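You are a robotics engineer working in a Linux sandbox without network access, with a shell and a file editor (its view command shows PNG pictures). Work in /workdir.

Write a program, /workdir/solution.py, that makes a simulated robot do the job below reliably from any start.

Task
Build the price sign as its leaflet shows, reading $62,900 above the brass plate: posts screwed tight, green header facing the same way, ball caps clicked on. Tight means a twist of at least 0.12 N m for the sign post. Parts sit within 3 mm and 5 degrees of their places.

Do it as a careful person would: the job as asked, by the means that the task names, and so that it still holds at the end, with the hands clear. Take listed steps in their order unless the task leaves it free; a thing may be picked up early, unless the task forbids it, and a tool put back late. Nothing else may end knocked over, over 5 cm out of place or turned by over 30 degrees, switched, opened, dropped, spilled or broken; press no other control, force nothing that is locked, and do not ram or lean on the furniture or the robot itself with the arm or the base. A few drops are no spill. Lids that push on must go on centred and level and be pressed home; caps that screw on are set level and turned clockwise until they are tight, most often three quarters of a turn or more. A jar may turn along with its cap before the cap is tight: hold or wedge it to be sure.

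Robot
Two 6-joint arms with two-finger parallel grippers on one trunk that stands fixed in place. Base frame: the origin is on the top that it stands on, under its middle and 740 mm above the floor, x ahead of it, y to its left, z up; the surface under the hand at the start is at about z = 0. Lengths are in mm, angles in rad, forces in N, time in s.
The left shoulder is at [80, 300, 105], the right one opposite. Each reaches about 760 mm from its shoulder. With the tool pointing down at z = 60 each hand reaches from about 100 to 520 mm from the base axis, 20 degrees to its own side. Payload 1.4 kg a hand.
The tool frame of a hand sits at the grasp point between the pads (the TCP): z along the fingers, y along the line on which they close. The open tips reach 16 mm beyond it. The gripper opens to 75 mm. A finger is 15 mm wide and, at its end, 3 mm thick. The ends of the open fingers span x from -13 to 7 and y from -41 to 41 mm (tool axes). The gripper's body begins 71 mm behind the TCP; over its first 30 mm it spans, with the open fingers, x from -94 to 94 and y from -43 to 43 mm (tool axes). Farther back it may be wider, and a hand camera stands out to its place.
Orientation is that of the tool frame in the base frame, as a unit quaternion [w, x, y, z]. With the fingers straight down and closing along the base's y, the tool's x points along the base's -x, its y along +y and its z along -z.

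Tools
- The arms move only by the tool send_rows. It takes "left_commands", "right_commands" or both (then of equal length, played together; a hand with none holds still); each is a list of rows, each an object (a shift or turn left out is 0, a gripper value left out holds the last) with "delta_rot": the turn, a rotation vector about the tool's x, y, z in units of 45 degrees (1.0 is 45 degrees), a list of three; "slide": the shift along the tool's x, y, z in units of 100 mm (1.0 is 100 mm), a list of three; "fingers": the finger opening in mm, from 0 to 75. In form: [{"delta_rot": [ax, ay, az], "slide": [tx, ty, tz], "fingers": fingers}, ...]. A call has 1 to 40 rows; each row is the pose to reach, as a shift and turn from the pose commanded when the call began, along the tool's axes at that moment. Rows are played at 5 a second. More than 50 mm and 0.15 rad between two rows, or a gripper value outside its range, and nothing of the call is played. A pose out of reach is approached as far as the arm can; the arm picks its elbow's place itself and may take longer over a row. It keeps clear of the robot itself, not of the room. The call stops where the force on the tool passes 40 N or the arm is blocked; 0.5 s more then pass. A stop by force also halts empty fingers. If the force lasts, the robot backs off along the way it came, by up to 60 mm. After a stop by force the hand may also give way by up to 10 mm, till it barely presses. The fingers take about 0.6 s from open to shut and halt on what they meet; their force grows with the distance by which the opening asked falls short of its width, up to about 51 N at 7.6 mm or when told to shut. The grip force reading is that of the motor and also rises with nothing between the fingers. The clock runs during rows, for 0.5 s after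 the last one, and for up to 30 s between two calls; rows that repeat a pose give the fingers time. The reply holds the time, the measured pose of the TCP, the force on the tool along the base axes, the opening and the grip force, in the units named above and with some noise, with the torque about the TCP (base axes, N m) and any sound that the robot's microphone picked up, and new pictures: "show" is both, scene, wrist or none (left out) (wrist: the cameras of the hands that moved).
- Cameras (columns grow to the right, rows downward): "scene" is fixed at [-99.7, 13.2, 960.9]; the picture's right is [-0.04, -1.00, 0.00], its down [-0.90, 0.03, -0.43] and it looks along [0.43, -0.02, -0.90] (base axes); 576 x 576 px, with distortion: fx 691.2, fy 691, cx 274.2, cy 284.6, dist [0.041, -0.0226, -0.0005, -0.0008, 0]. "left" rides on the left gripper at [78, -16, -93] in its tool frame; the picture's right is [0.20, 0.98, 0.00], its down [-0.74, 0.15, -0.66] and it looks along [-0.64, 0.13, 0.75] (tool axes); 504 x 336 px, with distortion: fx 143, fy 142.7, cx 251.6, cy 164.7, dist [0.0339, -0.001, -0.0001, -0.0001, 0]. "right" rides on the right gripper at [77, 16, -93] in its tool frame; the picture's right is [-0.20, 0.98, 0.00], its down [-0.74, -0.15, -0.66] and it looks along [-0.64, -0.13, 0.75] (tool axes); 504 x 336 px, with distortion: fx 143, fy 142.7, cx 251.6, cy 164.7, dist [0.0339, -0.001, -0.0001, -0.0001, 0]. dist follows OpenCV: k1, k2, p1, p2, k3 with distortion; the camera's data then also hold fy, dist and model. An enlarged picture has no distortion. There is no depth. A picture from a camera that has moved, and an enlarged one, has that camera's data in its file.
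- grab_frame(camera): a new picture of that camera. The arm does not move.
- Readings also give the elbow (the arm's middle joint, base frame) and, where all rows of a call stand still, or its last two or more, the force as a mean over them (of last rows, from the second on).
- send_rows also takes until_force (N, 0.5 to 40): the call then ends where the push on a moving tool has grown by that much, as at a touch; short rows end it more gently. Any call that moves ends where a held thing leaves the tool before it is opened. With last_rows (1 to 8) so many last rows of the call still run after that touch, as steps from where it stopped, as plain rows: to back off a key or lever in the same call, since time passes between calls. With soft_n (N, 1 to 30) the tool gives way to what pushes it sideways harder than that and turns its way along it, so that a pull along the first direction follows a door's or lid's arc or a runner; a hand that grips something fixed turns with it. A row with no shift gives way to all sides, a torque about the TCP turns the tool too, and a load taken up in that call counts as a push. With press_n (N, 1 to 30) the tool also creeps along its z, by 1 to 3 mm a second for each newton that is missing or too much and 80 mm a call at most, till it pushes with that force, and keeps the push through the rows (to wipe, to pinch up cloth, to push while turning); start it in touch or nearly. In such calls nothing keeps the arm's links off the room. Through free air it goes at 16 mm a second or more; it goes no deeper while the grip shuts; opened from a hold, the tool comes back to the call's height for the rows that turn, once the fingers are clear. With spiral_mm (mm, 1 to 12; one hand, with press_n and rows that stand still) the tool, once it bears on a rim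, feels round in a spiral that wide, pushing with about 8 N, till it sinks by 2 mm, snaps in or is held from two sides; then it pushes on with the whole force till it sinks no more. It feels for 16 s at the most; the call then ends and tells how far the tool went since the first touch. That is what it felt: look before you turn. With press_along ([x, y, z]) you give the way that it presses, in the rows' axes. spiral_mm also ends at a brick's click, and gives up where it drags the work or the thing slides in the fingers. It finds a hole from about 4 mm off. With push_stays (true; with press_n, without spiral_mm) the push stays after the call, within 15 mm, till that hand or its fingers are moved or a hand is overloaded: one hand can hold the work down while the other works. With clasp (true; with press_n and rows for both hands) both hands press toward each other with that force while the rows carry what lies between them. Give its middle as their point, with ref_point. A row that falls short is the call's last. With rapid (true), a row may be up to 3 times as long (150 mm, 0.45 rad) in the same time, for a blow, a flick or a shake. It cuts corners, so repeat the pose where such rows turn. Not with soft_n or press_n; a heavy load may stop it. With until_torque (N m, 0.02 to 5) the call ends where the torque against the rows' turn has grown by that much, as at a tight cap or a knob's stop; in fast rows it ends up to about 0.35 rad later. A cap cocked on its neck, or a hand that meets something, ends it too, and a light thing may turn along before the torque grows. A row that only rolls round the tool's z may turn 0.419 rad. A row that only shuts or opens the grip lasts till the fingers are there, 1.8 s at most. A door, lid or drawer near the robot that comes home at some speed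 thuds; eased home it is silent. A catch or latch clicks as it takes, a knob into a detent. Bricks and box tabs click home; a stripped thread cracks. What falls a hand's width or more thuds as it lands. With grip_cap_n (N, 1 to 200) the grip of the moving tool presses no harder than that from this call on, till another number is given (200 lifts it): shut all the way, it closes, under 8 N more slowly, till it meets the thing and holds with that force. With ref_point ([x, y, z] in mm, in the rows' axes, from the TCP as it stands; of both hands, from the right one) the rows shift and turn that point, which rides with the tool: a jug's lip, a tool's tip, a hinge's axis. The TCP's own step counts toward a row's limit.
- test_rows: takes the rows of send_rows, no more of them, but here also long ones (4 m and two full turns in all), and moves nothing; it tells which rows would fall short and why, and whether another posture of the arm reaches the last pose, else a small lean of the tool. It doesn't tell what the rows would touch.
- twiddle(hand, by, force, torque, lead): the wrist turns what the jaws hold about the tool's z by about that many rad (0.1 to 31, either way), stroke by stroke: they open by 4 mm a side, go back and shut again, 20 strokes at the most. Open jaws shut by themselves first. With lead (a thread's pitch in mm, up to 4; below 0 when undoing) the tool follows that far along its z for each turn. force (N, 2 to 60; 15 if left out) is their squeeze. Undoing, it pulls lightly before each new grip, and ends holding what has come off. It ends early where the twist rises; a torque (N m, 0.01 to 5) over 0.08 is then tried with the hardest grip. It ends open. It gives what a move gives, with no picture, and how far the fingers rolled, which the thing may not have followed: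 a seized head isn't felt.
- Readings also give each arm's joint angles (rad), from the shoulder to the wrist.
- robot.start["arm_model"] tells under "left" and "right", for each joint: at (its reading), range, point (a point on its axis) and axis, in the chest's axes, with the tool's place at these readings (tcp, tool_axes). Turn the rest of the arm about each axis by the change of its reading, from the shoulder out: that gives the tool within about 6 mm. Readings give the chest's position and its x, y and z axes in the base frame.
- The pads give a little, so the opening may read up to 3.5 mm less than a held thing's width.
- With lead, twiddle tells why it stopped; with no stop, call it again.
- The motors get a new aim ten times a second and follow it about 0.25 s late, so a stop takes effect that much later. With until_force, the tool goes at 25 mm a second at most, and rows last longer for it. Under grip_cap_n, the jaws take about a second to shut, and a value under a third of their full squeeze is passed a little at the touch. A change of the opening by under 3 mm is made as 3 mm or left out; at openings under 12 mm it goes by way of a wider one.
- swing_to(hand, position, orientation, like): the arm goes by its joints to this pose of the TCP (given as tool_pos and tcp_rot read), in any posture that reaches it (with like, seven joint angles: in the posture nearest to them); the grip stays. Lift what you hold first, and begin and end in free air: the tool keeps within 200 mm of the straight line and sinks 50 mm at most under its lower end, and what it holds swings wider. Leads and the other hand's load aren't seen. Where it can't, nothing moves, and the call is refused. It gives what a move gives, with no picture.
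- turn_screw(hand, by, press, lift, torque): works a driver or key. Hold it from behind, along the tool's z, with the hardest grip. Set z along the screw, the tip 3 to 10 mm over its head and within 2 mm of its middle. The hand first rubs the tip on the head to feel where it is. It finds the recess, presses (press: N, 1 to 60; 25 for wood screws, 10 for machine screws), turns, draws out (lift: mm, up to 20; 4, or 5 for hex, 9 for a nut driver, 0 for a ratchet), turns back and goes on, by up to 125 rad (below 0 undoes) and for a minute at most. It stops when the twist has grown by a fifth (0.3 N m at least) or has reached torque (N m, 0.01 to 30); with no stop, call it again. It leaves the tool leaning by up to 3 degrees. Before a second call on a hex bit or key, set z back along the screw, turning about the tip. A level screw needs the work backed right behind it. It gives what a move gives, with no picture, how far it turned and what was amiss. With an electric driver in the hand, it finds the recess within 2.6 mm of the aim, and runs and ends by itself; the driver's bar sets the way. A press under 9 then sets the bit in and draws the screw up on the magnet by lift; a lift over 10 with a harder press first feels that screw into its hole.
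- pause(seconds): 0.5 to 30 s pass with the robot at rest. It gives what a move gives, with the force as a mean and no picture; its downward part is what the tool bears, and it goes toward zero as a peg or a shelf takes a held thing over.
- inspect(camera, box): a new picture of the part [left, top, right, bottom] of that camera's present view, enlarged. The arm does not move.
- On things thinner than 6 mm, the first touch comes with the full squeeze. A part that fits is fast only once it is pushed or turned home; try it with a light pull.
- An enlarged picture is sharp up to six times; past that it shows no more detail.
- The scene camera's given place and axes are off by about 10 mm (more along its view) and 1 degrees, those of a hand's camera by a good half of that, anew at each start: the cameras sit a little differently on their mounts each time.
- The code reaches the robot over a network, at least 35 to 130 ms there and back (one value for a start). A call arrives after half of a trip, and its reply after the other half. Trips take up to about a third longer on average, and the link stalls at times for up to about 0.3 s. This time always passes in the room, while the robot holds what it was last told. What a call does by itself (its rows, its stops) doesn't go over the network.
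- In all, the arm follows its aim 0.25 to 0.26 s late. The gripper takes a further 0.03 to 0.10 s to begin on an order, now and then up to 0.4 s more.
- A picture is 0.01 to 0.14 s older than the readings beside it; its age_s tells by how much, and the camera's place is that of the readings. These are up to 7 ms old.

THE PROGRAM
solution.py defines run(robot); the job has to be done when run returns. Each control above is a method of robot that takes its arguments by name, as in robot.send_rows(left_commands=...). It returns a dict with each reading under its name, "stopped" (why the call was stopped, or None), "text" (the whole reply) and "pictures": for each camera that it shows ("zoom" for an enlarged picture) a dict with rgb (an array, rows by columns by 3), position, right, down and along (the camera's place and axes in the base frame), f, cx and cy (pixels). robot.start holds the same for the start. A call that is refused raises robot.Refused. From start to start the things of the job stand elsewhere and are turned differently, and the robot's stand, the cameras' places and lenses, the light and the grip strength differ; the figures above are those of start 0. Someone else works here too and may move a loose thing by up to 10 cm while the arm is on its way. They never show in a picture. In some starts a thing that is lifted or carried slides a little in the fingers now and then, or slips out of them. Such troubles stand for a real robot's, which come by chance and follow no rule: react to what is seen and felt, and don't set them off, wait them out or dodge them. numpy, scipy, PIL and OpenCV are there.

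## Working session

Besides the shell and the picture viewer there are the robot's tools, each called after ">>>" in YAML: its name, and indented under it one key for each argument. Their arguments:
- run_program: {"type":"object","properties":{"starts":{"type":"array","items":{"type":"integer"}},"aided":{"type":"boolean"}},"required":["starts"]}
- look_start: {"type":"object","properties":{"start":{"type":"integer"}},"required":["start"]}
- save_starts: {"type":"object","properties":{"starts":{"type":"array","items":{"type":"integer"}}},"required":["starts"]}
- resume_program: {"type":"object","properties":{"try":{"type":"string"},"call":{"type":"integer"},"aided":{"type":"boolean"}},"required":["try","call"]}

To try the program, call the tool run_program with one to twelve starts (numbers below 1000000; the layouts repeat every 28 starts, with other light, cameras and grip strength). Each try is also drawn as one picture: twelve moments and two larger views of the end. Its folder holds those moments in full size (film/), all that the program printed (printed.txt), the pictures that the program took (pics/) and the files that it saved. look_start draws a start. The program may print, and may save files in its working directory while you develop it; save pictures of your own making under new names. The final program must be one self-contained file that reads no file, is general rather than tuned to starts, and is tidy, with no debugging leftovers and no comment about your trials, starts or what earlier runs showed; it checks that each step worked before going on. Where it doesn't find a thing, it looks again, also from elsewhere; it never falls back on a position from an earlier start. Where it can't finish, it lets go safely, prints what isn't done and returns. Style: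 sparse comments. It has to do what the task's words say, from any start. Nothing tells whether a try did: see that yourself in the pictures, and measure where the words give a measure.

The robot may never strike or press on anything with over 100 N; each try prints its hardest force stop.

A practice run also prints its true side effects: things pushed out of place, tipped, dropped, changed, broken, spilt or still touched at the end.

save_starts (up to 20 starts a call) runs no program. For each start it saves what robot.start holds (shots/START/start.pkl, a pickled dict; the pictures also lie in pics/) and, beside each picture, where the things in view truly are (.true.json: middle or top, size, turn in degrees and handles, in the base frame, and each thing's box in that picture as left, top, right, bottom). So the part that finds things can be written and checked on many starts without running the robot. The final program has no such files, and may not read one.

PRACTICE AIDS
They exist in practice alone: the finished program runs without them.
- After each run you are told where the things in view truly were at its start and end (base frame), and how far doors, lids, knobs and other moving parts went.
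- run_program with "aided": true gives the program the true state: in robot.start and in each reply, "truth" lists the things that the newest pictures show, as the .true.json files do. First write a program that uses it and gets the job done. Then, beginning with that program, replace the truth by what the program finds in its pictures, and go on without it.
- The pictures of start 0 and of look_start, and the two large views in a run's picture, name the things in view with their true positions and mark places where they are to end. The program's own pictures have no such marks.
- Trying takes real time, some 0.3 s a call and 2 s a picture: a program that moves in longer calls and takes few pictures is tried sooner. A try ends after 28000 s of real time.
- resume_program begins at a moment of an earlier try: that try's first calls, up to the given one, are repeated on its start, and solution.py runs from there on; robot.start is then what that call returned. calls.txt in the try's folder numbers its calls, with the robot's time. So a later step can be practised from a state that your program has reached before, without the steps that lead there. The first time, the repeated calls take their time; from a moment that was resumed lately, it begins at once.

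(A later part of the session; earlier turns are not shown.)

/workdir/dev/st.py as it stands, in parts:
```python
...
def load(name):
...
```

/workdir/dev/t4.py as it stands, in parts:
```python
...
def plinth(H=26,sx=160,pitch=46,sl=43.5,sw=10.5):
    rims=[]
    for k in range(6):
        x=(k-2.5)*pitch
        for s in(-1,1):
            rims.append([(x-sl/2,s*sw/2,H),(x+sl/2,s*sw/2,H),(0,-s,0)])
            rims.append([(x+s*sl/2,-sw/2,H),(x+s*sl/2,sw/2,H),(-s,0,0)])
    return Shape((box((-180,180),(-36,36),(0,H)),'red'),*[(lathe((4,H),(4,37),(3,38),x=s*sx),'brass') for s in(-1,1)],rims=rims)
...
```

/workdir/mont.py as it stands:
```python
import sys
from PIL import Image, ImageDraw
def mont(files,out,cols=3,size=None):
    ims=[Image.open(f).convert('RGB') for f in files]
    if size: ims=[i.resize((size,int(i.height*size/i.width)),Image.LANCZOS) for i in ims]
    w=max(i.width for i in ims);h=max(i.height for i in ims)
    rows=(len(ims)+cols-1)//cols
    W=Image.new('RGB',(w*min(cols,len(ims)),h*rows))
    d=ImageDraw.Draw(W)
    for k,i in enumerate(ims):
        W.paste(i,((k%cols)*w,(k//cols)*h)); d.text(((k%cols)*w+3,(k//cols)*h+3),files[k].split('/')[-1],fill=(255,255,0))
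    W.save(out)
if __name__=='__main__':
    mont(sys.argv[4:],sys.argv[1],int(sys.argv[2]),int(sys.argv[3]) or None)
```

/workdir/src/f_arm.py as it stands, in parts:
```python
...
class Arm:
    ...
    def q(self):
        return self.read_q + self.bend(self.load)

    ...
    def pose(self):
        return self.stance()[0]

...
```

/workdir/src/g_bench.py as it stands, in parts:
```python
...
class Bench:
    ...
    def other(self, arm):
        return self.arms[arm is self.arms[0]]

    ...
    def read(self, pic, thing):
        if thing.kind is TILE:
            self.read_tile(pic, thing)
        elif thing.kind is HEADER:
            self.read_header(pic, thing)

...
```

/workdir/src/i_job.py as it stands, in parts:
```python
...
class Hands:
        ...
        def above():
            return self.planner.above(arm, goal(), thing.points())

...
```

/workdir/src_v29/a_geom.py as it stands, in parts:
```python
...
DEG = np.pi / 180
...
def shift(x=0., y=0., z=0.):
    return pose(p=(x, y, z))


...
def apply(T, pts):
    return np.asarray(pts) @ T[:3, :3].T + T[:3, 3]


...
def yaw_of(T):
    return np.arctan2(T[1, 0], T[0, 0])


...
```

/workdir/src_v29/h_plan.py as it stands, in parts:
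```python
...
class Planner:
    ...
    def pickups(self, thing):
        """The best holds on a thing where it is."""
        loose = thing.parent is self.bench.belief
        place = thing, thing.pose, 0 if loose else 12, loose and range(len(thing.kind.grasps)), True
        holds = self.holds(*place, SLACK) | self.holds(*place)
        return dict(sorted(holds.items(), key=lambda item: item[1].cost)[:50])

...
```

```bash
cd /workdir && sed -n '1535,1600p;1725,1760p;1869,1915p' runs/030_start265/log.txt | grep -v "send_rows" | cut -c1-220; ls runs/030_start265/*.pkl
```

```text
STEP left cap
   #575 test_rows left hand would fall short: row 18, 19, 20 (row 18: joint 6 at its end (1 is at the shoulder); short by 5.0 mm and 1.937 rad; another posture of the arm reaches the last pose)
   #576 test_rows left hand would fall short: row 18, 19, 20 (row 18: joint 6 at its end (1 is at the shoulder); short by 4.0 mm and 1.937 rad; another posture of the arm reaches the last pose)
   #577 test_rows left hand would fall short: row 18, 19, 20 (row 18: joint 6 at its end (1 is at the shoulder); short by 4.0 mm and 1.937 rad; another posture of the arm reaches the last pose)
   #578 test_rows left hand would fall short: row 18, 19, 20 (row 18: joint 6 at its end (1 is at the shoulder); short by 4.0 mm and 1.937 rad; another posture of the arm reaches the last pose)
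   #579 test_rows left hand would fall short: row 20 (row 20: the arm would meet the robot's body; short by 12.0 mm and 0.017 rad; no clear posture reaches the last pose from here; it does with the tool turned by [0.017,
   #580 test_rows every row is in reach
   #581 test_rows every row is in reach
   #582 test_rows every row is in reach
BARRED [array([ 1.37, -0.5 ,  2.69,  0.35,  1.41, -0.21])]
   #583 test_rows left hand would fall short: row 18, 19, 20 (row 18: joint 6 at its end (1 is at the shoulder); short by 5.0 mm and 1.937 rad; another posture of the arm reaches the last pose)
   #584 test_rows left hand would fall short: row 18, 19, 20 (row 18: joint 6 at its end (1 is at the shoulder); short by 4.0 mm and 1.937 rad; another posture of the arm reaches the last pose)
   #585 test_rows left hand would fall short: row 18, 19, 20 (row 18: joint 6 at its end (1 is at the shoulder); short by 4.0 mm and 1.937 rad; another posture of the arm reaches the last pose)
   #586 test_rows left hand would fall short: row 18, 19, 20 (row 18: joint 6 at its end (1 is at the shoulder); short by 4.0 mm and 1.937 rad; another posture of the arm reaches the last pose)
   #587 test_rows left hand would fall short: row 20 (row 20: the arm would meet the robot's body; short by 13.0 mm and 0.017 rad; no clear posture reaches the last pose from here; it does with the tool turned by [0.157,
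   #588 test_rows every row is in reach
   #589 test_rows every row is in reach
   #590 test_rows every row is in reach
BARRED [array([ 1.47, -0.52,  2.7 ,  0.34,  1.63,  0.1 ])]
   #591 test_rows left hand would fall short: row 18, 19, 20 (row 18: joint 6 at its end (1 is at the shoulder); short by 5.0 mm and 1.937 rad; another posture of the arm reaches the last pose)
   #592 test_rows left hand would fall short: row 18, 19, 20 (row 18: joint 6 at its end (1 is at the shoulder); short by 4.0 mm and 1.937 rad; another posture of the arm reaches the last pose)
   #593 test_rows left hand would fall short: row 18, 19, 20 (row 18: joint 6 at its end (1 is at the shoulder); short by 4.0 mm and 1.937 rad; another posture of the arm reaches the last pose)
   #594 test_rows left hand would fall short: row 18, 19, 20 (row 18: joint 6 at its end (1 is at the shoulder); short by 4.0 mm and 1.937 rad; another posture of the arm reaches the last pose)
   #595 test_rows every row is in reach
   #596 test_rows every row is in reach
   #597 test_rows every row is in reach
   #598 test_rows every row is in reach
 []
PICK cap None left 5 [91.8 50.2 10.4]
  route 5 107 lack 0 ends [17.7 11.8]
  left 12 rows {'show': 'wrist'} at [95.2 78.9 52.8] F [-0.4 -0.2  1.5] M [ 0.02 -0.03  0.03] gap 47.5 None 717.0
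  saw {'cap': 0.97, 'plinth': 0.58, 'post': 0.68, 'header': 0.16}
  saw {'plinth': 0.58, 'post': 0.68, 'header': 0.16, 'cap': 0.97}
  saw {'plinth': 0.58, 'post': 0.68, 'cap': 0.94}
  snap 154 left
  saw {'plinth': 0.58, 'post': 0.68, 'header': 0.16, 'cap': 0.97}
  saw {'plinth': 0.58, 'post': 0.68, 'cap': 0.94}
  snap 155 left
  saw {'cap': 0.0}
  saw {'cap': 0.06}
  saw {'cap': 0.03}
  saw {'cap': 0.06}
  RETRIED cap 0.0 [0.0, 0.06, 0.03, 0.06] 0.0
  snap 156 left
  left 1 rows {} at [95.2 78.9 52.8] F [-0.4  0.7  0.9] M [ 0.04 -0.04  0.04] gap 47.5 None 719.4
  err [ 0.58  0.6  -0.41] [-0.1   0.23  0.18]
  saw {'cap': 0.0, 'plinth': 0.5}
  saw {'plinth': 0.5}
  snap 157 left
  saw {'plinth': 0.5}
  snap 158 left
  saw {'cap': 0.0}
  saw {'cap': 0.0}
  saw {'cap': 0.0}
  saw {'cap': 0.0}
  RETRIED cap 0.0 [0.0, 0.0, 0.0, 0.0] 0.0
  snap 159 left
TROUBLE the cap is not where it was #1
   #602 pause 
  left 3 rows {} at [94.8 77.8 87.5] F [ 0.2 -0.9 -0.9] M [ 0.   -0.01 -0.01] gap 47.5 None 722.9
  route 5 255 lack 0 ends [20.  74.3]
  left 20 rows {} at [274.7 211.4 293.8] F [0.6 0.4 1. ] M [ 0.05 -0.02  0.04] gap 47.5 None 730.0
STEP left cap
  route 4 5 lack 0 ends [62.1 80.5]
  right 13 rows {} at [ 363.3 -432.4  262.4] F [-2.7  2.1 -2.8] M [ 0.04 -0.07  0.  ] gap 54.9 None 825.4
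  right 12 rows {} at [ 165.3 -627.2  264.9] F [ 0.  -2.2  2.1] M [ 0.07 -0.03  0.03] gap 54.9 None 828.4
   #643 test_rows every row is in reach
   #644 test_rows every row is in reach
   #645 test_rows every row is in reach
   #646 test_rows every row is in reach
   #647 test_rows every row is in reach
   #648 test_rows every row is in reach
   #649 test_rows every row is in reach
   #650 test_rows every row is in reach
 []
PICK cap None left 8 [ 73.2 -37.3  10.4]
  route 5 366 lack 2.8 ends [76.6  6.4]
  left 18 rows {} at [358.4 217.4 333.2] F [-0.2 -0.8 -0.6] M [-0.03 -0.04 -0.05] gap 47.5 None 836.8
  left 18 rows {'show': 'wrist'} at [ 82.  -13.7  53. ] F [0.2 0.1 1.8] M [0.02 0.01 0.  ] gap 47.5 None 841.0
  saw {'cap': 0.07, 'plinth': 0.71, 'post': 0.76, 'header': 1.0}
  saw {'cap': 0.79, 'plinth': 0.67, 'post': 0.76, 'header': 1.0}
  snap 176 left
  left 1 rows {} at [ 81.9 -12.6  52.5] F [-0.3 -0.9  1.4] M [ 0.03  0.03 -0.03] gap 47.5 None 842.3
  err [ 0.88  0.46 -0.67] [ 0.01 -0.02 -0.14]
  saw {'cap': 0.81}
  snap 177 left
  left 5 rows {'until_force': 15} at [ 80.7 -11.8  24.6] F [0.  0.  1.1] M [ 0.01  0.02 -0.01] gap 47.5 None 844.3
  err [0.66 1.54 5.31] [ 0.15  0.02 -0.16]
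TROUBLE the left arm fell short #2
   #656 pause 
  left 3 rows {} at [ 80.7 -12.9  33.1] F [ 0.   0.1 -1.5] M [-0.02 -0.03  0.02] gap 47.5 None 846.6
STEP left cap
  way 29 1 relays; 1 worked out
  route 4 5 lack 0 ends [61.1 82.5]
  right 19 rows {} at [ 351.9 -367.4  261.5] F [-1.6  0.2 -1. ] M [0.   0.01 0.04] gap 54.9 None 945.6
  right 18 rows {} at [ 164.4 -626.7  265.1] F [-1.   1.8 -3.7] M [0.01 0.01 0.05] gap 54.9 None 949.8
   #693 test_rows every row is in reach
   #694 test_rows every row is in reach
   #695 test_rows every row is in reach
   #696 test_rows every row is in reach
   #697 test_rows every row is in reach
   #698 test_rows every row is in reach
   #699 test_rows every row is in reach
   #700 test_rows every row is in reach
 []
PICK cap None left 20 [ 73.6 -37.7  10.4]
  route 5 382 lack 0 ends [74.6  6.9]
  left 24 rows {} at [281.7 103.2 565.4] F [ 0.1  0.1 -3.2] M [ 0.04 -0.05 -0.05] gap 58.5 None 959.3
  left 24 rows {'show': 'wrist'} at [ 87.4 -26.8  56.9] F [0.4 0.1 1.6] M [0.03 0.   0.  ] gap 58.5 None 964.7
  saw {'cap': 0.0, 'plinth': 0.85, 'rack': 0.89, 'post': 0.81, 'header': 0.46}
  saw {'cap': 0.75, 'plinth': 0.84, 'rack': 0.93, 'post': 0.84, 'header': 0.46}
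  snap 192 left
  left 1 rows {} at [ 84.5 -23.5  51.6] F [ 1.2 -2.   0.8] M [-0.02  0.01 -0.05] gap 58.5 None 966.1
  err [-0.29 -0.05 -1.45] [-0.04 -0.02 -0.34]
  saw {'cap': 0.81}
  snap 193 left
  left 5 rows {'until_force': 15} at [ 82.8 -21.5  21.8] F [ 0.7 -0.7  1.6] M [ 0.03 -0.04 -0.01] gap 58.5 None 968.1
  err [-0.28 -0.69  0.88] [-0.03 -0.08 -0.08]
  saw {'cap': 0.78}
  snap 194 left
  left 1 rows {} at [ 82.9 -21.   20.7] F [-0.2  0.4  1.7] M [-0.01 -0.01 -0.03] gap 58.5 None 969.0
  err [-0.26 -0.23 -0.17] [-0.05 -0.   -0.18]
  left 3 rows {'grip_cap_n': 200} at [ 82.7 -20.8  20.5] F [-0.8  2.2  0.7] M [0.02 0.   0.  ] gap 22.4 None 970.4
  left 3 rows {} at [ 82.8 -20.6  20.5] F [0.7 0.4 1.1] M [0.02 0.   0.  ] gap 58.2 None 971.7
TROUBLE the fingers did not close on the cap #3
   #710 pause 
  left 3 rows {} at [ 82.8 -21.   53.7] F [-0.3 -1.2 -1.4] M [-0.06 -0.05  0.02] gap 58.2 None 974.4
  route 5 367 lack 6.3 ends [ 8.6 75.1]
runs/030_start265/rec.pkl
runs/030_start265/st1.pkl
runs/030_start265/st2.pkl
runs/030_start265/st3.pkl
runs/030_start265/st4.pkl
runs/030_start265/st5.pkl
runs/030_start265/st6.pkl
runs/030_start265/st7.pkl
runs/030_start265/st8.pkl
```

View /workdir/runs/030_start262/film.png

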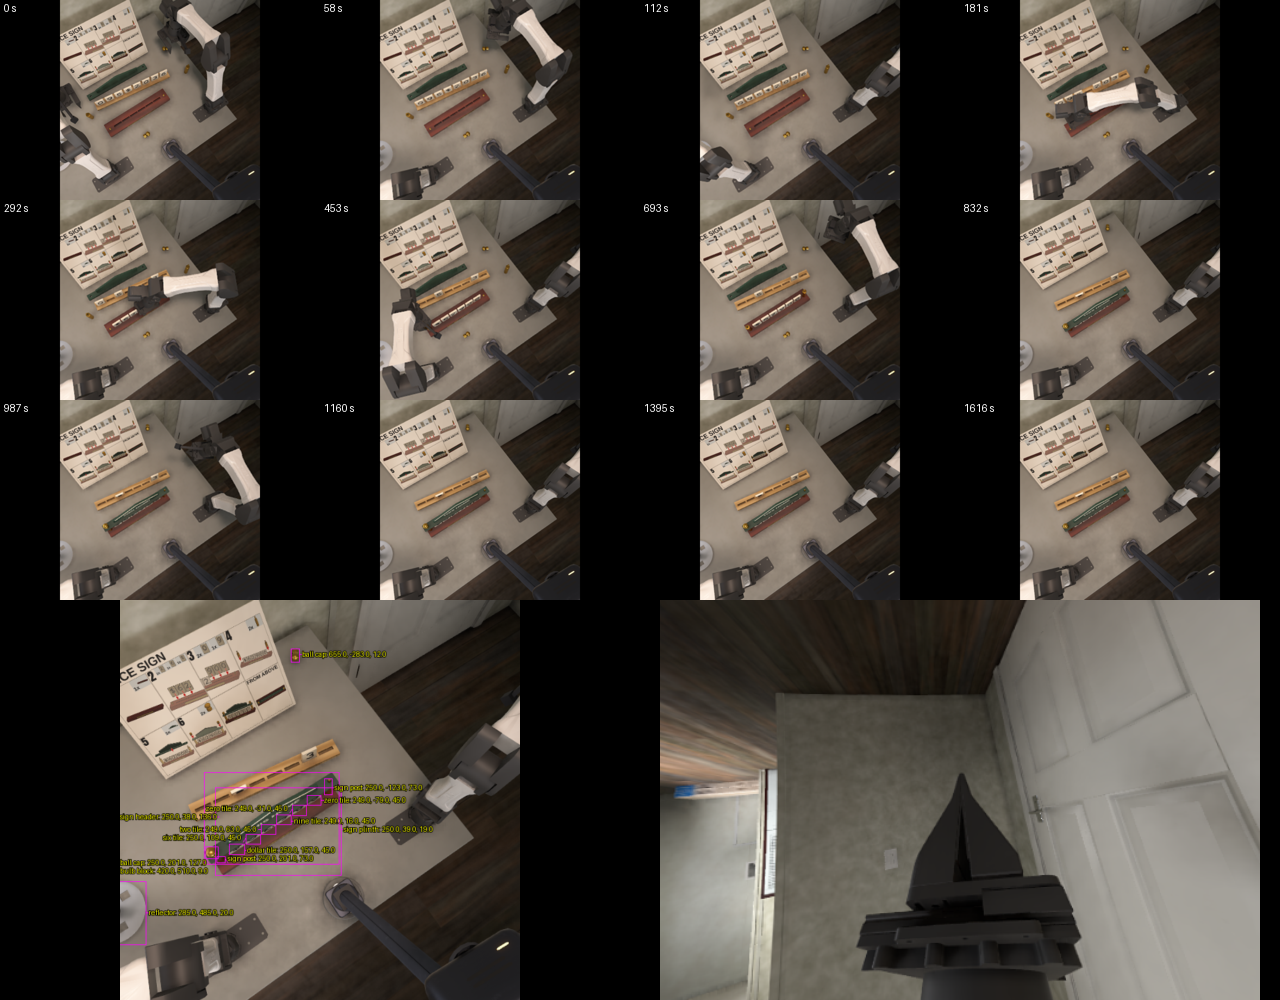

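```bash
cd /workdir && python3 mont.py v/a.png 3 500 runs/030_start265/s15[457].jpg runs/030_start265/s17[67].jpg runs/030_start265/s19[234].jpg runs/030_start265/s195.jpg; cat dev/st.py; sed -n '1750,1757p' runs/030_start265/log.txt | cut -c1-400; grep -n "fell short\|out of reach" runs/030_start265/calls.txt | head
```

```text
exec(open('/workdir/dev/lib.py').read())
class Stub:
    class Refused(Exception): pass
    def __init__(s,start): s.start=start
    def test_rows(s,**k): return {'text':'ok'}
def load(name):
    S=pickle.load(open(f'/workdir/runs/{name}.pkl' if '/' in name else f'/workdir/v/st_{name}.pkl','rb'));J=Job(Stub(S['start']));b=J.bench;k=len(b.belief.x)-len(S['state'][0]);b.belief.restore((np.pad(S['state'][0],(0,k)),np.pad(S['state'][1],(0,k))));b.sides=S['sides']
    for t,(p,t.pivot,t.rest,t.sign,t.former_sign,t.former_place,t.grasp) in zip(b.things,S['frames']):
        t.parent=None if p is None else b.belief if p=='w' else (b.arms if p[0]=='a' else b.things)[p[1]]
    for a,v in zip(b.arms,S['arms']):
        a.read,a.read_q,a.load,a.gap,a.angles,a.barred,h=v;a.cache=None;a.held=h and b.things[h];a.aim=a.read
        for s,f in a.fingers.items(): f.attach(a,shift(y=s*a.gap/2),0)
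    J.done={k:b.things[v] for k,v in S['done'].items()}
    return J,b,J.planner,S
  left 1 rows {} at [ 81.9 -12.6  52.5] F [-0.3 -0.9  1.4] M [ 0.03  0.03 -0.03] gap 47.5 None 842.3
  err [ 0.88  0.46 -0.67] [ 0.01 -0.02 -0.14]
  saw {'cap': 0.81}
  snap 177 left
   #655 send_rows left hand out of reach, approached as far as the arm can: row 5 (row 5: the arm would meet the robot's body; short by 5.0 mm and 0.0 rad) left joints allow a turn about the tool's z of: [0.698, 0.0]
  left 5 rows {'until_force': 15} at [ 80.7 -11.8  24.6] F [0.  0.  1.1] M [ 0.01  0.02 -0.01] gap 47.5 None 844.3
  err [0.66 1.54 5.31] [ 0.15  0.02 -0.16]
TROUBLE the left arm fell short #2
```

View /workdir/v/a.png

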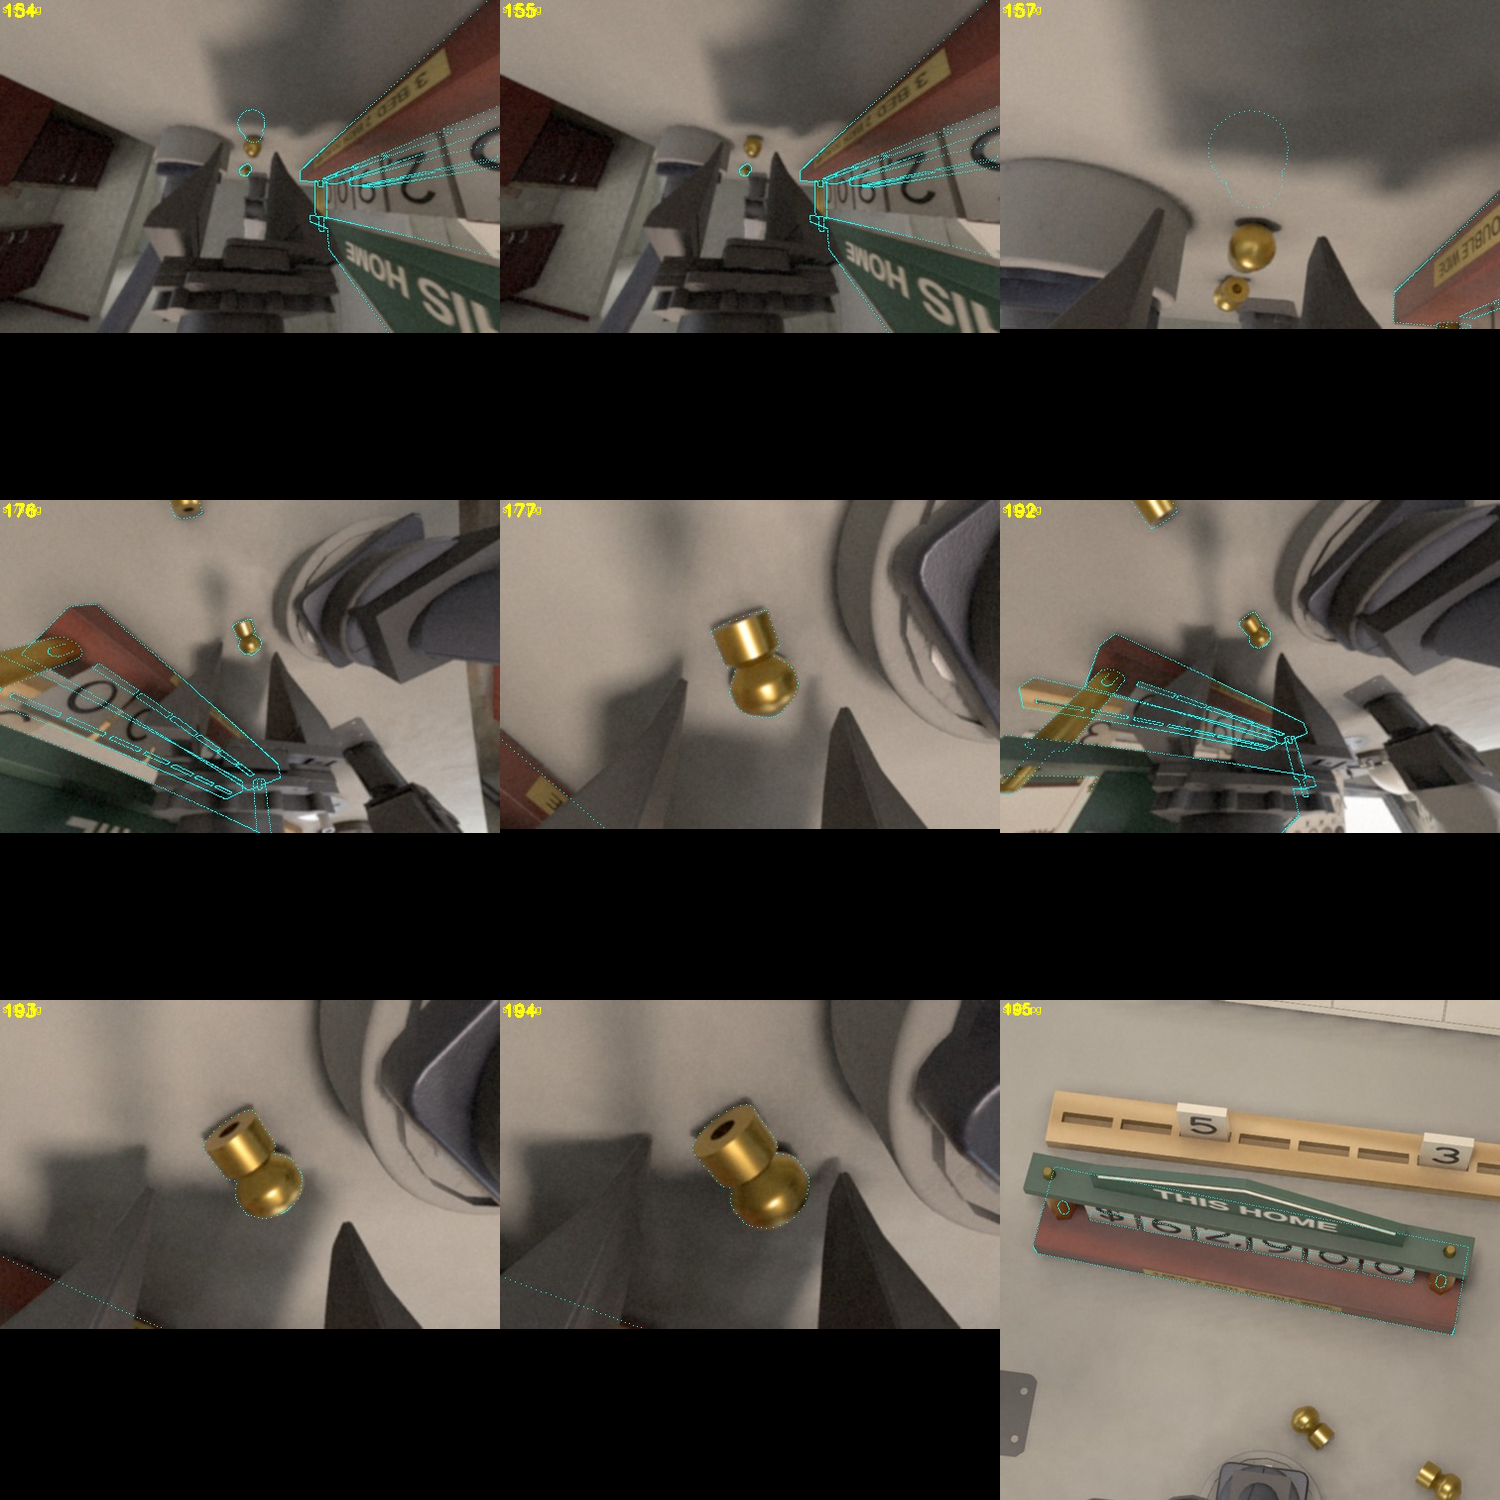

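```bash
cd /workdir && export OMP_NUM_THREADS=1 OPENBLAS_NUM_THREADS=1 && cat > dev/e9.py <<'E'
exec(open('/workdir/dev/st.py').read())
import sys
for n in (1,2,3,4,5):
    J,b,P,S=load(f'030_start265/st{n+1}')
    print('st',n+1,[ (c.located and apply(c.pose,c.shape.centre).round(), c.located and c.pose[:3,2].round(2)) for c in b.caps])
    for a in b.arms: print('  barred',a.name,[q.round(2).tolist() for q in a.barred])
    for c in b.caps:
        if not c.located: continue
        h=P.pickups(c); print('   with bars',[(a.name[0],k,round(v.cost,1)) for (a,k),v in h.items()][:10])
    for a in b.arms: a.barred=[]
    for c in b.caps:
        if not c.located: continue
        h=P.pickups(c); print('   no bars',[(a.name[0],k,round(v.cost,1),v.stages[0].round(2).tolist()) for (a,k),v in h.items()][:6])
E
python3 dev/e9.py 2>&1 | cut -c1-420; cat dev/lib.py | head -30
```

```text
st 2 [(array([  45., -138.,   12.]), array([-0.45, -0.89,  0.09])), (array([ 77., -21.,  12.]), array([0.32, 0.94, 0.09]))]
  barred left [[1.37, -0.5, 2.69, 0.35, 1.41, -0.21], [1.47, -0.52, 2.7, 0.34, 1.63, 0.1], [1.28, 0.12, 2.19, 0.74, 1.34, 1.98]]
  barred right []
   with bars [('r', 9, np.float64(1.3)), ('l', 21, np.float64(3.1)), ('r', 21, np.float64(4.9)), ('r', 13, np.float64(5.2)), ('r', 7, np.float64(5.4)), ('r', 5, np.float64(5.5)), ('l', 16, np.float64(5.8)), ('r', 20, np.float64(8.3)), ('r', 8, np.float64(9.4)), ('r', 6, np.float64(9.4))]
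   with bars [('l', 20, np.float64(20.8))]
   no bars [('r', 9, np.float64(1.3), [1.59, -0.46, 2.58, 0.8, 1.67, 0.48]), ('l', 21, np.float64(3.1), [1.43, 0.92, 0.97, 1.34, 1.29, 0.93]), ('r', 21, np.float64(4.9), [1.02, -0.31, 2.59, 0.96, 1.3, 1.48]), ('r', 13, np.float64(5.2), [1.33, 0.02, 2.32, 1.02, 1.43, 0.49]), ('r', 7, np.float64(5.4), [1.78, -0.61, 2.67, 0.81, 1.91, 0.91]), ('r', 5, np.float64(5.5), [1.99, -0.68, 2.73, 0.81, 2.12, 1.09])]
   no bars [('l', 8, np.float64(16.8), [1.28, 0.12, 2.19, 0.74, 1.34, 1.98]), ('l', 20, np.float64(20.8), [1.36, 0.3, 1.9, 1.03, 1.53, 1.82])]
st 3 [(array([  45., -139.,   12.]), array([-0.45, -0.89,  0.09])), (array([ 78., -20.,  12.]), array([0.31, 0.95, 0.09]))]
  barred left [[1.37, -0.5, 2.69, 0.35, 1.41, -0.21], [1.47, -0.52, 2.7, 0.34, 1.63, 0.1], [1.28, 0.12, 2.19, 0.74, 1.34, 1.98]]
  barred right []
   with bars [('r', 9, np.float64(1.3)), ('r', 7, np.float64(2.7)), ('l', 21, np.float64(3.2)), ('r', 21, np.float64(4.9)), ('r', 13, np.float64(5.2)), ('r', 5, np.float64(5.5)), ('l', 16, np.float64(6.0)), ('r', 20, np.float64(8.3)), ('r', 8, np.float64(9.4)), ('r', 6, np.float64(9.4))]
   with bars [('l', 20, np.float64(20.8))]
   no bars [('r', 9, np.float64(1.3), [1.59, -0.45, 2.58, 0.8, 1.66, 0.48]), ('r', 7, np.float64(2.7), [1.72, -0.68, 2.7, 0.74, 1.81, 0.58]), ('l', 21, np.float64(3.2), [1.43, 0.92, 0.95, 1.34, 1.29, 0.93]), ('r', 21, np.float64(4.9), [1.02, -0.3, 2.59, 0.96, 1.3, 1.49]), ('r', 13, np.float64(5.2), [1.33, 0.02, 2.32, 1.02, 1.43, 0.49]), ('r', 5, np.float64(5.5), [1.98, -0.68, 2.73, 0.8, 2.12, 1.08])]
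   no bars [('l', 8, np.float64(16.8), [1.28, 0.11, 2.19, 0.74, 1.34, 1.98]), ('l', 20, np.float64(20.8), [1.36, 0.3, 1.89, 1.03, 1.53, 1.83])]
st 4 [(array([  45., -139.,   12.]), array([-0.45, -0.89,  0.09])), (array([ 77., -28.,  12.]), array([0.62, 0.78, 0.09]))]
  barred left [[1.37, -0.5, 2.69, 0.35, 1.41, -0.21], [1.47, -0.52, 2.7, 0.34, 1.63, 0.1], [1.28, 0.12, 2.19, 0.74, 1.34, 1.98]]
  barred right []
   with bars [('r', 9, np.float64(1.3)), ('r', 7, np.float64(2.4)), ('l', 21, np.float64(3.2)), ('r', 21, np.float64(4.9)), ('r', 13, np.float64(5.2)), ('r', 5, np.float64(5.5)), ('r', 20, np.float64(8.3)), ('l', 16, np.float64(9.2)), ('r', 8, np.float64(9.4)), ('r', 6, np.float64(9.4))]
   with bars []
   no bars [('r', 9, np.float64(1.3), [1.59, -0.45, 2.58, 0.8, 1.67, 0.49]), ('r', 7, np.float64(2.4), [1.73, -0.67, 2.7, 0.74, 1.82, 0.59]), ('l', 21, np.float64(3.2), [1.43, 0.92, 0.96, 1.34, 1.29, 0.93]), ('r', 21, np.float64(4.9), [1.03, -0.3, 2.59, 0.96, 1.3, 1.49]), ('r', 13, np.float64(5.2), [1.33, 0.02, 2.32, 1.02, 1.43, 0.49]), ('r', 5, np.float64(5.5), [1.99, -0.67, 2.73, 0.8, 2.12, 1.09])]
   no bars [('l', 8, np.float64(12.1), [1.27, 0.17, 2.13, 0.77, 1.34, 1.9])]
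st 5 [(array([  45., -139.,   12.]), array([-0.45, -0.89,  0.09])), (array([ 77., -28.,  12.]), array([0.62, 0.78, 0.09]))]
  barred left [[1.37, -0.5, 2.69, 0.35, 1.41, -0.21], [1.47, -0.52, 2.7, 0.34, 1.63, 0.1], [1.28, 0.12, 2.19, 0.74, 1.34, 1.98]]
  barred right []
   with bars [('r', 9, np.float64(1.3)), ('r', 7, np.float64(2.5)), ('l', 21, np.float64(3.2)), ('r', 21, np.float64(4.9)), ('r', 13, np.float64(5.2)), ('r', 5, np.float64(5.5)), ('r', 20, np.float64(8.3)), ('l', 16, np.float64(9.2)), ('r', 8, np.float64(9.4)), ('r', 6, np.float64(9.4))]
   with bars []
   no bars [('r', 9, np.float64(1.3), [1.59, -0.45, 2.58, 0.79, 1.67, 0.48]), ('r', 7, np.float64(2.5), [1.72, -0.67, 2.71, 0.73, 1.81, 0.58]), ('l', 21, np.float64(3.2), [1.43, 0.92, 0.95, 1.34, 1.29, 0.93]), ('r', 21, np.float64(4.9), [1.02, -0.3, 2.59, 0.95, 1.3, 1.49]), ('r', 13, np.float64(5.2), [1.33, 0.03, 2.32, 1.01, 1.43, 0.49]), ('r', 5, np.float64(5.5), [1.98, -0.68, 2.73, 0.79, 2.12, 1.08])]
   no bars [('l', 8, np.float64(12.1), [1.27, 0.17, 2.12, 0.77, 1.34, 1.91])]
st 6 [(array([  45., -139.,   12.]), array([-0.45, -0.89,  0.09])), (array([ 77., -28.,  12.]), array([0.62, 0.78, 0.09]))]
  barred left [[1.37, -0.5, 2.69, 0.35, 1.41, -0.21], [1.47, -0.52, 2.7, 0.34, 1.63, 0.1], [1.28, 0.12, 2.19, 0.74, 1.34, 1.98]]
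  barred right []
   with bars [('r', 9, np.float64(1.3)), ('r', 7, np.float64(2.8)), ('l', 21, np.float64(3.2)), ('r', 21, np.float64(4.9)), ('r', 13, np.float64(5.2)), ('r', 5, np.float64(5.5)), ('r', 20, np.float64(8.3)), ('l', 16, np.float64(9.2)), ('r', 8, np.float64(9.4)), ('r', 6, np.float64(9.4))]
   with bars []
   no bars [('r', 9, np.float64(1.3), [1.58, -0.45, 2.59, 0.79, 1.66, 0.48]), ('r', 7, np.float64(2.8), [1.72, -0.67, 2.71, 0.73, 1.81, 0.58]), ('l', 21, np.float64(3.2), [1.43, 0.92, 0.96, 1.34, 1.29, 0.93]), ('r', 21, np.float64(4.9), [1.02, -0.29, 2.6, 0.95, 1.3, 1.48]), ('r', 13, np.float64(5.2), [1.33, 0.03, 2.33, 1.01, 1.43, 0.49]), ('r', 5, np.float64(5.5), [1.98, -0.68, 2.74, 0.79, 2.12, 1.08])]
   no bars [('l', 8, np.float64(12.1), [1.27, 0.17, 2.13, 0.77, 1.34, 1.91])]
import pickle,json,sys,glob,time
for f in sorted(glob.glob('/workdir/src/[a-y]_*.py')): exec(compile(open(f).read(),f,'exec'))
np.set_printoptions(precision=2,suppress=True,linewidth=170)
VERBOSE=False
def log(*a):
    if VERBOSE: print(*a)
def snap(*a,**k): pass
def draw(pic,things,scale=1,gamma=.7):
    im=(255*(np.clip(pic.rgb,0,255)/255)**gamma).astype('u1')[...,::-1].copy()
    im=cv2.resize(im,None,fx=scale,fy=scale,interpolation=cv2.INTER_CUBIC)
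    C=inv(pic.pose)
    for t in things:
        T=C@t.pose
        for m,p,_,o in t.shape.contours(inv(T)[:3,3],1.5):
            q=apply(T,p);q=q[q[:,2]>5]
            u=((pic.project(q)+.5)*scale-.5).round().astype(int)
            u=u[(u>=0).all(1)&(u[:,0]<im.shape[1])&(u[:,1]<im.shape[0])];im[u[:,1],u[:,0]]=(255,255,0)
    return im
def grid(ims,cols,path='/workdir/v/a.png'):
    h=max(i.shape[0] for i in ims);w=max(i.shape[1] for i in ims);rows=-(-len(ims)//cols)
    W=np.zeros((h*rows,w*min(cols,len(ims)),3),'u1')
    for k,i in enumerate(ims): W[k//cols*h:k//cols*h+i.shape[0],k%cols*w:k%cols*w+i.shape[1]]=i
    cv2.imwrite(path,W)
def truth(s):
    out=[]
    for c in ('scene','left','right'):
        for t in json.load(open(f'/workdir/shots/{s}/pics/000_{c}.true.json'))['things']:
            if not any(t['name']==o['name'] and t['centre']==o['centre'] for o in out): out.append(t)
    return out
def records(run):
```

```bash
cd /workdir && export OMP_NUM_THREADS=1 OPENBLAS_NUM_THREADS=1 && cat > dev/e10.py <<'E'
exec(open('/workdir/dev/st.py').read())
import sys
J,b,P,S=load('030_start265/st5')
for a in b.arms: a.barred=[]
print(b.plinth.pose[:3,3].round(), yaw_of(b.plinth.pose)/DEG)
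rng=np.random.default_rng(0)
# any tool orientation round a ball
def feasible(p,gap,slack,n=6000):
    R=Rotation.random(n*8,random_state=1).as_matrix()
    R=R[(R[:,2,2]<-0.3)&(np.abs(R[:,2,1])<0.4)][:n]
    T=np.tile(np.eye(4),(len(R),1,1));T[:,:3,:3]=R;T[:,:3,3]=p-7*R[:,:,2]
    out=[]
    for arm in b.arms:
        pts=np.array([[p[0],p[1],25.]])
        q,strain=P.strain(arm,np.stack([T,shift(z=16)@T,P.above(arm,T,pts)],1))
        rows=np.isfinite(strain.max(1))
        room=np.full((len(T),3),-99.)
        room[rows]=P.room(arm,q[rows].reshape(-1,6),np.full(rows.sum()*3,gap),b.caps,b.other(arm).rest,slack).reshape(-1,3)
        ok=(room>[1,3,6]).all(1)
        out.append((ok,room))
    return R,out
for p in ([80,-20,12.5],[75,0,12.5],[70,30,12.5],[110,0,12.5],[150,0,12.5],[165,60,12.5]):
    for gap,slack in ((47,0),(47,25),(37,25)):
        R,out=feasible(np.array(p),gap,slack)
        s=f'{p} gap {gap} slack {slack}: '
        for (ok,room),nm in zip(out,'LR'):
            lev=ok&(np.abs(R[:,2,1])<0.12)
            yaw=(np.arctan2(R[:,1,1],R[:,0,1])/DEG)
            s+=f' {nm} {ok.sum()} level {lev.sum()}'
            if lev.any(): s+=f' yaw {yaw[lev].min():.0f}..{yaw[lev].max():.0f} tilt {(np.arcsin(R[lev,2,0])/DEG).min():.0f}..{(np.arcsin(R[lev,2,0])/DEG).max():.0f};'
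        print(s)
E
python3 dev/e10.py 2>&1 | cut -c1-220
```

```text
[218.  43.  -0.] -93.49002050371351
[80, -20, 12.5] gap 47 slack 0:  L 0 level 0 R 0 level 0
[80, -20, 12.5] gap 47 slack 25:  L 4 level 4 yaw 0..124 tilt 0..12; R 0 level 0
[80, -20, 12.5] gap 37 slack 25:  L 7 level 7 yaw -9..124 tilt 0..14; R 3 level 3 yaw -166..147 tilt -47..5;
[75, 0, 12.5] gap 47 slack 0:  L 0 level 0 R 0 level 0
[75, 0, 12.5] gap 47 slack 25:  L 0 level 0 R 2 level 2 yaw 49..53 tilt 12..15;
[75, 0, 12.5] gap 37 slack 25:  L 1 level 1 yaw 21..21 tilt 7..7; R 2 level 2 yaw 49..53 tilt 12..15;
[70, 30, 12.5] gap 47 slack 0:  L 0 level 0 R 0 level 0
[70, 30, 12.5] gap 47 slack 25:  L 0 level 0 R 1 level 1 yaw 74..74 tilt 13..13;
[70, 30, 12.5] gap 37 slack 25:  L 0 level 0 R 6 level 6 yaw 49..74 tilt -1..20;
[110, 0, 12.5] gap 47 slack 0:  L 78 level 78 yaw -34..40 tilt -46..23; R 77 level 77 yaw -180..180 tilt -48..18;
[110, 0, 12.5] gap 47 slack 25:  L 98 level 98 yaw -43..45 tilt -46..23; R 95 level 95 yaw -180..180 tilt -48..20;
[110, 0, 12.5] gap 37 slack 25:  L 123 level 123 yaw -43..126 tilt -46..23; R 117 level 117 yaw -180..180 tilt -48..20;
[150, 0, 12.5] gap 47 slack 0:  L 2 level 2 yaw -36..36 tilt -44..5; R 6 level 6 yaw -149..138 tilt -47..11;
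[150, 0, 12.5] gap 47 slack 25:  L 48 level 48 yaw -50..36 tilt -46..28; R 59 level 59 yaw -177..180 tilt -48..24;
[150, 0, 12.5] gap 37 slack 25:  L 66 level 66 yaw -50..47 tilt -46..28; R 73 level 73 yaw -179..180 tilt -48..24;
[165, 60, 12.5] gap 47 slack 0:  L 0 level 0 R 0 level 0
[165, 60, 12.5] gap 47 slack 25:  L 2 level 2 yaw 72..78 tilt -47..-45; R 2 level 2 yaw 90..91 tilt -39..-38;
[165, 60, 12.5] gap 37 slack 25:  L 3 level 3 yaw 55..78 tilt -47..-43; R 3 level 3 yaw -131..91 tilt -39..20;
```

```bash
cd /workdir && sed -n '1905,2010p' runs/030_start259/log.txt | grep -v "send_rows\|test_rows" | cut -c1-170; echo ...; sed -n '1955,2446p' runs/030_start259/log.txt | grep -E "^  left \[|snap" | cut -c1-100 | awk 'NR%3==0' | head -40
```

```text
PICK cap None right 8 [119.8 -89.7  10.4]
  route 4 5 lack 0 ends [ 9.2 11.4]
  right 12 rows {'show': 'wrist'} at [120.1 -63.9  55. ] F [-0.1 -1.4  1.4] M [-0.03 -0.02 -0.02] gap 47.2 None 883.2
  saw {'cap': 0.48, 'plinth': 0.73, 'rack': 0.88, 'post': 0.56, 'header': 0.0}
  saw {'cap': 0.5, 'plinth': 0.71, 'rack': 0.86, 'post': 0.56}
  snap 177 right
  saw {'plinth': 0.77, 'rack': 0.86, 'post': 0.56, 'header': 0.0}
  saw {'plinth': 0.73, 'rack': 0.86, 'post': 0.56}
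  snap 178 right
  saw {'cap': 0.45}
  saw {'cap': 0.59}
  saw {'cap': 0.59}
  saw {'cap': 0.64}
  RETRIED cap 0.64 [0.45, 0.59, 0.59, 0.64] 3.0
  snap 179 right
  right 1 rows {} at [118.8 -66.9  51.8] F [0.  1.1 1.1] M [-0.03  0.01  0.  ] gap 47.2 None 885.1
  err [-0.46 -0.39 -1.44] [-0.22  0.01  0.26]
  saw {'cap': 0.68, 'plinth': 1.0}
  snap 180 right
  right 5 rows {'until_force': 15} at [118.8 -65.9  19.7] F [-1.1  0.3  2.7] M [ 0.02  0.08 -0.03] gap 47.2 None 887.1
  err [-0.71  0.22  0.37] [-0.21 -0.29  0.33]
  saw {'cap': 0.65, 'plinth': 0.4}
  saw {'cap': 0.64}
  snap 181 right
  saw {'plinth': 0.53}
  snap 182 right
  saw {'cap': 0.65}
  saw {'cap': 0.66}
  saw {'cap': 0.65}
  saw {'cap': 0.66}
  RETRIED cap 0.65 [0.65, 0.66, 0.65, 0.66] 0.1
  snap 183 right
  right 1 rows {} at [118.1 -65.9  19.7] F [-0.5 -1.9  2. ] M [0.07 0.1  0.  ] gap 47.2 None 888.5
  err [-1.21  0.21  0.41] [-0.04 -0.11  0.1 ]
  right 3 rows {'grip_cap_n': 200} at [117.7 -66.9  19.6] F [-0.4  1.5  2.7] M [-0.01  0.03  0.01] gap 23.0 None 889.9
  right 3 rows {} at [118.6 -65.8  32.6] F [ 0.   0.8 -1.1] M [ 0.01  0.02 -0.04] gap 23.0 None 891.0
  err [ 0.85  1.12 -2.95] [ 0.18 -0.32 -0.15]
  saw {'cap': 0.67, 'plinth': 1.0}
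  snap 184 right
 []
PUT cap right [ 236.  -167.4  107.8]
  route 4 5 lack 0 ends [12.8 15.3]
  right 22 rows {'show': 'wrist'} at [ 231.4 -173.   162. ] F [ 0.7 -0.1  1.7] M [-0.02  0.05  0.  ] gap 23.0 None 896.7
  saw {'cap': 0.87, 'rack': 0.67, 'post': 0.88, 'header': 0.54}
  snap 185 right
  right 1 rows {} at [ 231.5 -172.5  162.3] F [ 0.3 -0.1  1.5] M [0.   0.06 0.01] gap 23.0 None 897.8
  err [ 0.02  0.25 -0.04] [-0.04  0.01 -0.15]
  saw {'cap': 0.69, 'post': 0.37, 'header': 0.53}
  saw {'cap': 0.69, 'header': 0.53}
  snap 186 right
  right 2 rows {'until_force': 20} at [ 231.1 -172.2  154.2] F [ 0.1 -0.5  0.9] M [0.   0.04 0.  ] gap 23.0 None 899.2
  err [-0.42  0.56 -0.36] [ 0.02 -0.18  0.27]
  saw {'cap': 0.66, 'post': 0.76, 'header': 0.43}
  snap 187 right
  right 2 rows {'until_force': 20} at [ 231.6 -172.   151.1] F [ 0.  -0.6  0. ] M [-0.02  0.03 -0.01] gap 23.0 None 900.4
  err [0.12 0.72 0.96] [-0.19  0.05  0.09]
  saw {'cap': 0.67, 'post': 0.4, 'header': 0.49}
  saw {'cap': 0.68, 'header': 0.49}
  snap 188 right
  right 3 rows {'until_force': 6} at [ 233.3 -171.4  147.9] F [-2.5  0.8  1.2] M [0.02 0.11 0.  ] gap 23.0 None 901.9
  left [ 2.08  1.47 13.23  0.28] [-0.8 -0.7  2.3]
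  right 5 rows {} at [ 233.2 -171.4  147.4] F [1.9 0.5 3.8] M [0.04 0.04 0.04] gap 23.0 None 903.0
  press 6 [-0.  -0.1 -0.5]
  right 1 rows {} at [ 234.7 -171.1  151.8] F [-0.4  0.5  1.6] M [ 0.    0.   -0.05] gap 23.0 None 903.9
  left [ 4.1   1.92 17.33  0.41] [-1.2 -2.   3.9]
  right 7 rows {} at [ 232.  -171.7  154.6] F [-0.7 -1.   0.3] M [-0.01  0.05  0.  ] gap 23.0 None 905.9
  right 4 rows {} at [ 228.8 -173.1  148.4] F [ 1.  -1.5 -0.5] M [ 0.03 -0.05  0.05] gap 23.0 None 907.2
  press 6 [-3.2 -1.4 -6.1]
  right 3 rows {} at [ 228.7 -173.   148.6] F [ 0.8 -0.6 -0.6] M [ 0.03 -0.03  0.03] gap 23.0 None 908.2
  press 6 [-3.3 -1.3 -6. ]
  right 1 rows {} at [ 233.1 -172.   158.9] F [-1.  -0.9 -0.4] M [-0.01  0.05 -0.05] gap 23.0 None 909.0
  left [ 1.95  0.79 24.24  0.34] [-0.6 -1.   1.7]
  right 7 rows {} at [ 231.5 -172.2  168.5] F [ 0.7 -1.7  1.9] M [-0.03  0.05  0.02] gap 23.0 None 910.9
  right 3 rows {} at [ 226.9 -173.9  166.9] F [ 0.3 -1.  -1.5] M [ 0.01 -0.04  0.  ] gap 23.0 None 912.1
  press 6 [-4.5 -1.7 -1.6]
  right 2 rows {} at [ 226.9 -174.8  165.7] F [-0.2 -0.2  1.3] M [-0.03  0.    0.01] gap 23.0 None 913.0
  press 6 [-4.6 -2.6 -2.8]
  right 1 rows {} at [ 231.2 -173.3  176.4] F [0.6 0.9 1.2] M [-0.02  0.06 -0.03] gap 23.0 None 913.9
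  left [-0.12 -0.56 41.68 -0.05] [ 0.1 -0.3 -0.5]
  right 7 rows {} at [ 230.6 -170.9  186.1] F [0.5 0.1 1.4] M [0.   0.04 0.05] gap 23.0 None 915.9
...
  snap 187 right
  left [ 4.1   1.92 17.33  0.41] [-1.2 -2.   3.9]
  left [-0.67  0.72 57.27  0.19] [-0.   1.   0.1]
  left [ -1.77   2.03 114.9    0.17] [-0.   2.6  0.5]
  left [  0.85  -1.92 168.6   -0.12] [ 0.2 -1.9 -0.9]
  left [  0.69  -0.46 227.38  -0.09] [-0.1 -0.8  0.1]
  left [ -2.76  -1.56 287.19   0.1 ] [ 1.   1.2 -2.8]
  left [  0.67  -1.78 348.53  -0.12] [ 0.2 -1.6 -0.9]
  left [  0.95   1.07 269.99  -0.18] [-0.5 -0.1  1.4]
  snap 191 right
  left [ 2.55  0.58 19.94 -0.32] [-0.7 -1.5  2. ]
  left [-1.55  1.53 25.21  0.17] [0.1 2.2 0.2]
  left [-0.12 -0.19 40.56 -0.08] [ 0.1 -0.  -0.2]
  left [-0.08  1.46 51.21  0.12] [-0.3  1.   1. ]
  left [ 0.62  0.46 61.8   0.37] [-0.3 -0.2  0.7]
  left [ 2.05 -1.17 73.44 -0.08] [-0.3 -2.3  0.4]
  left [-1.11  0.92 89.95 -0.04] [ 0.1  1.4 -0. ]
  snap 192 right
```

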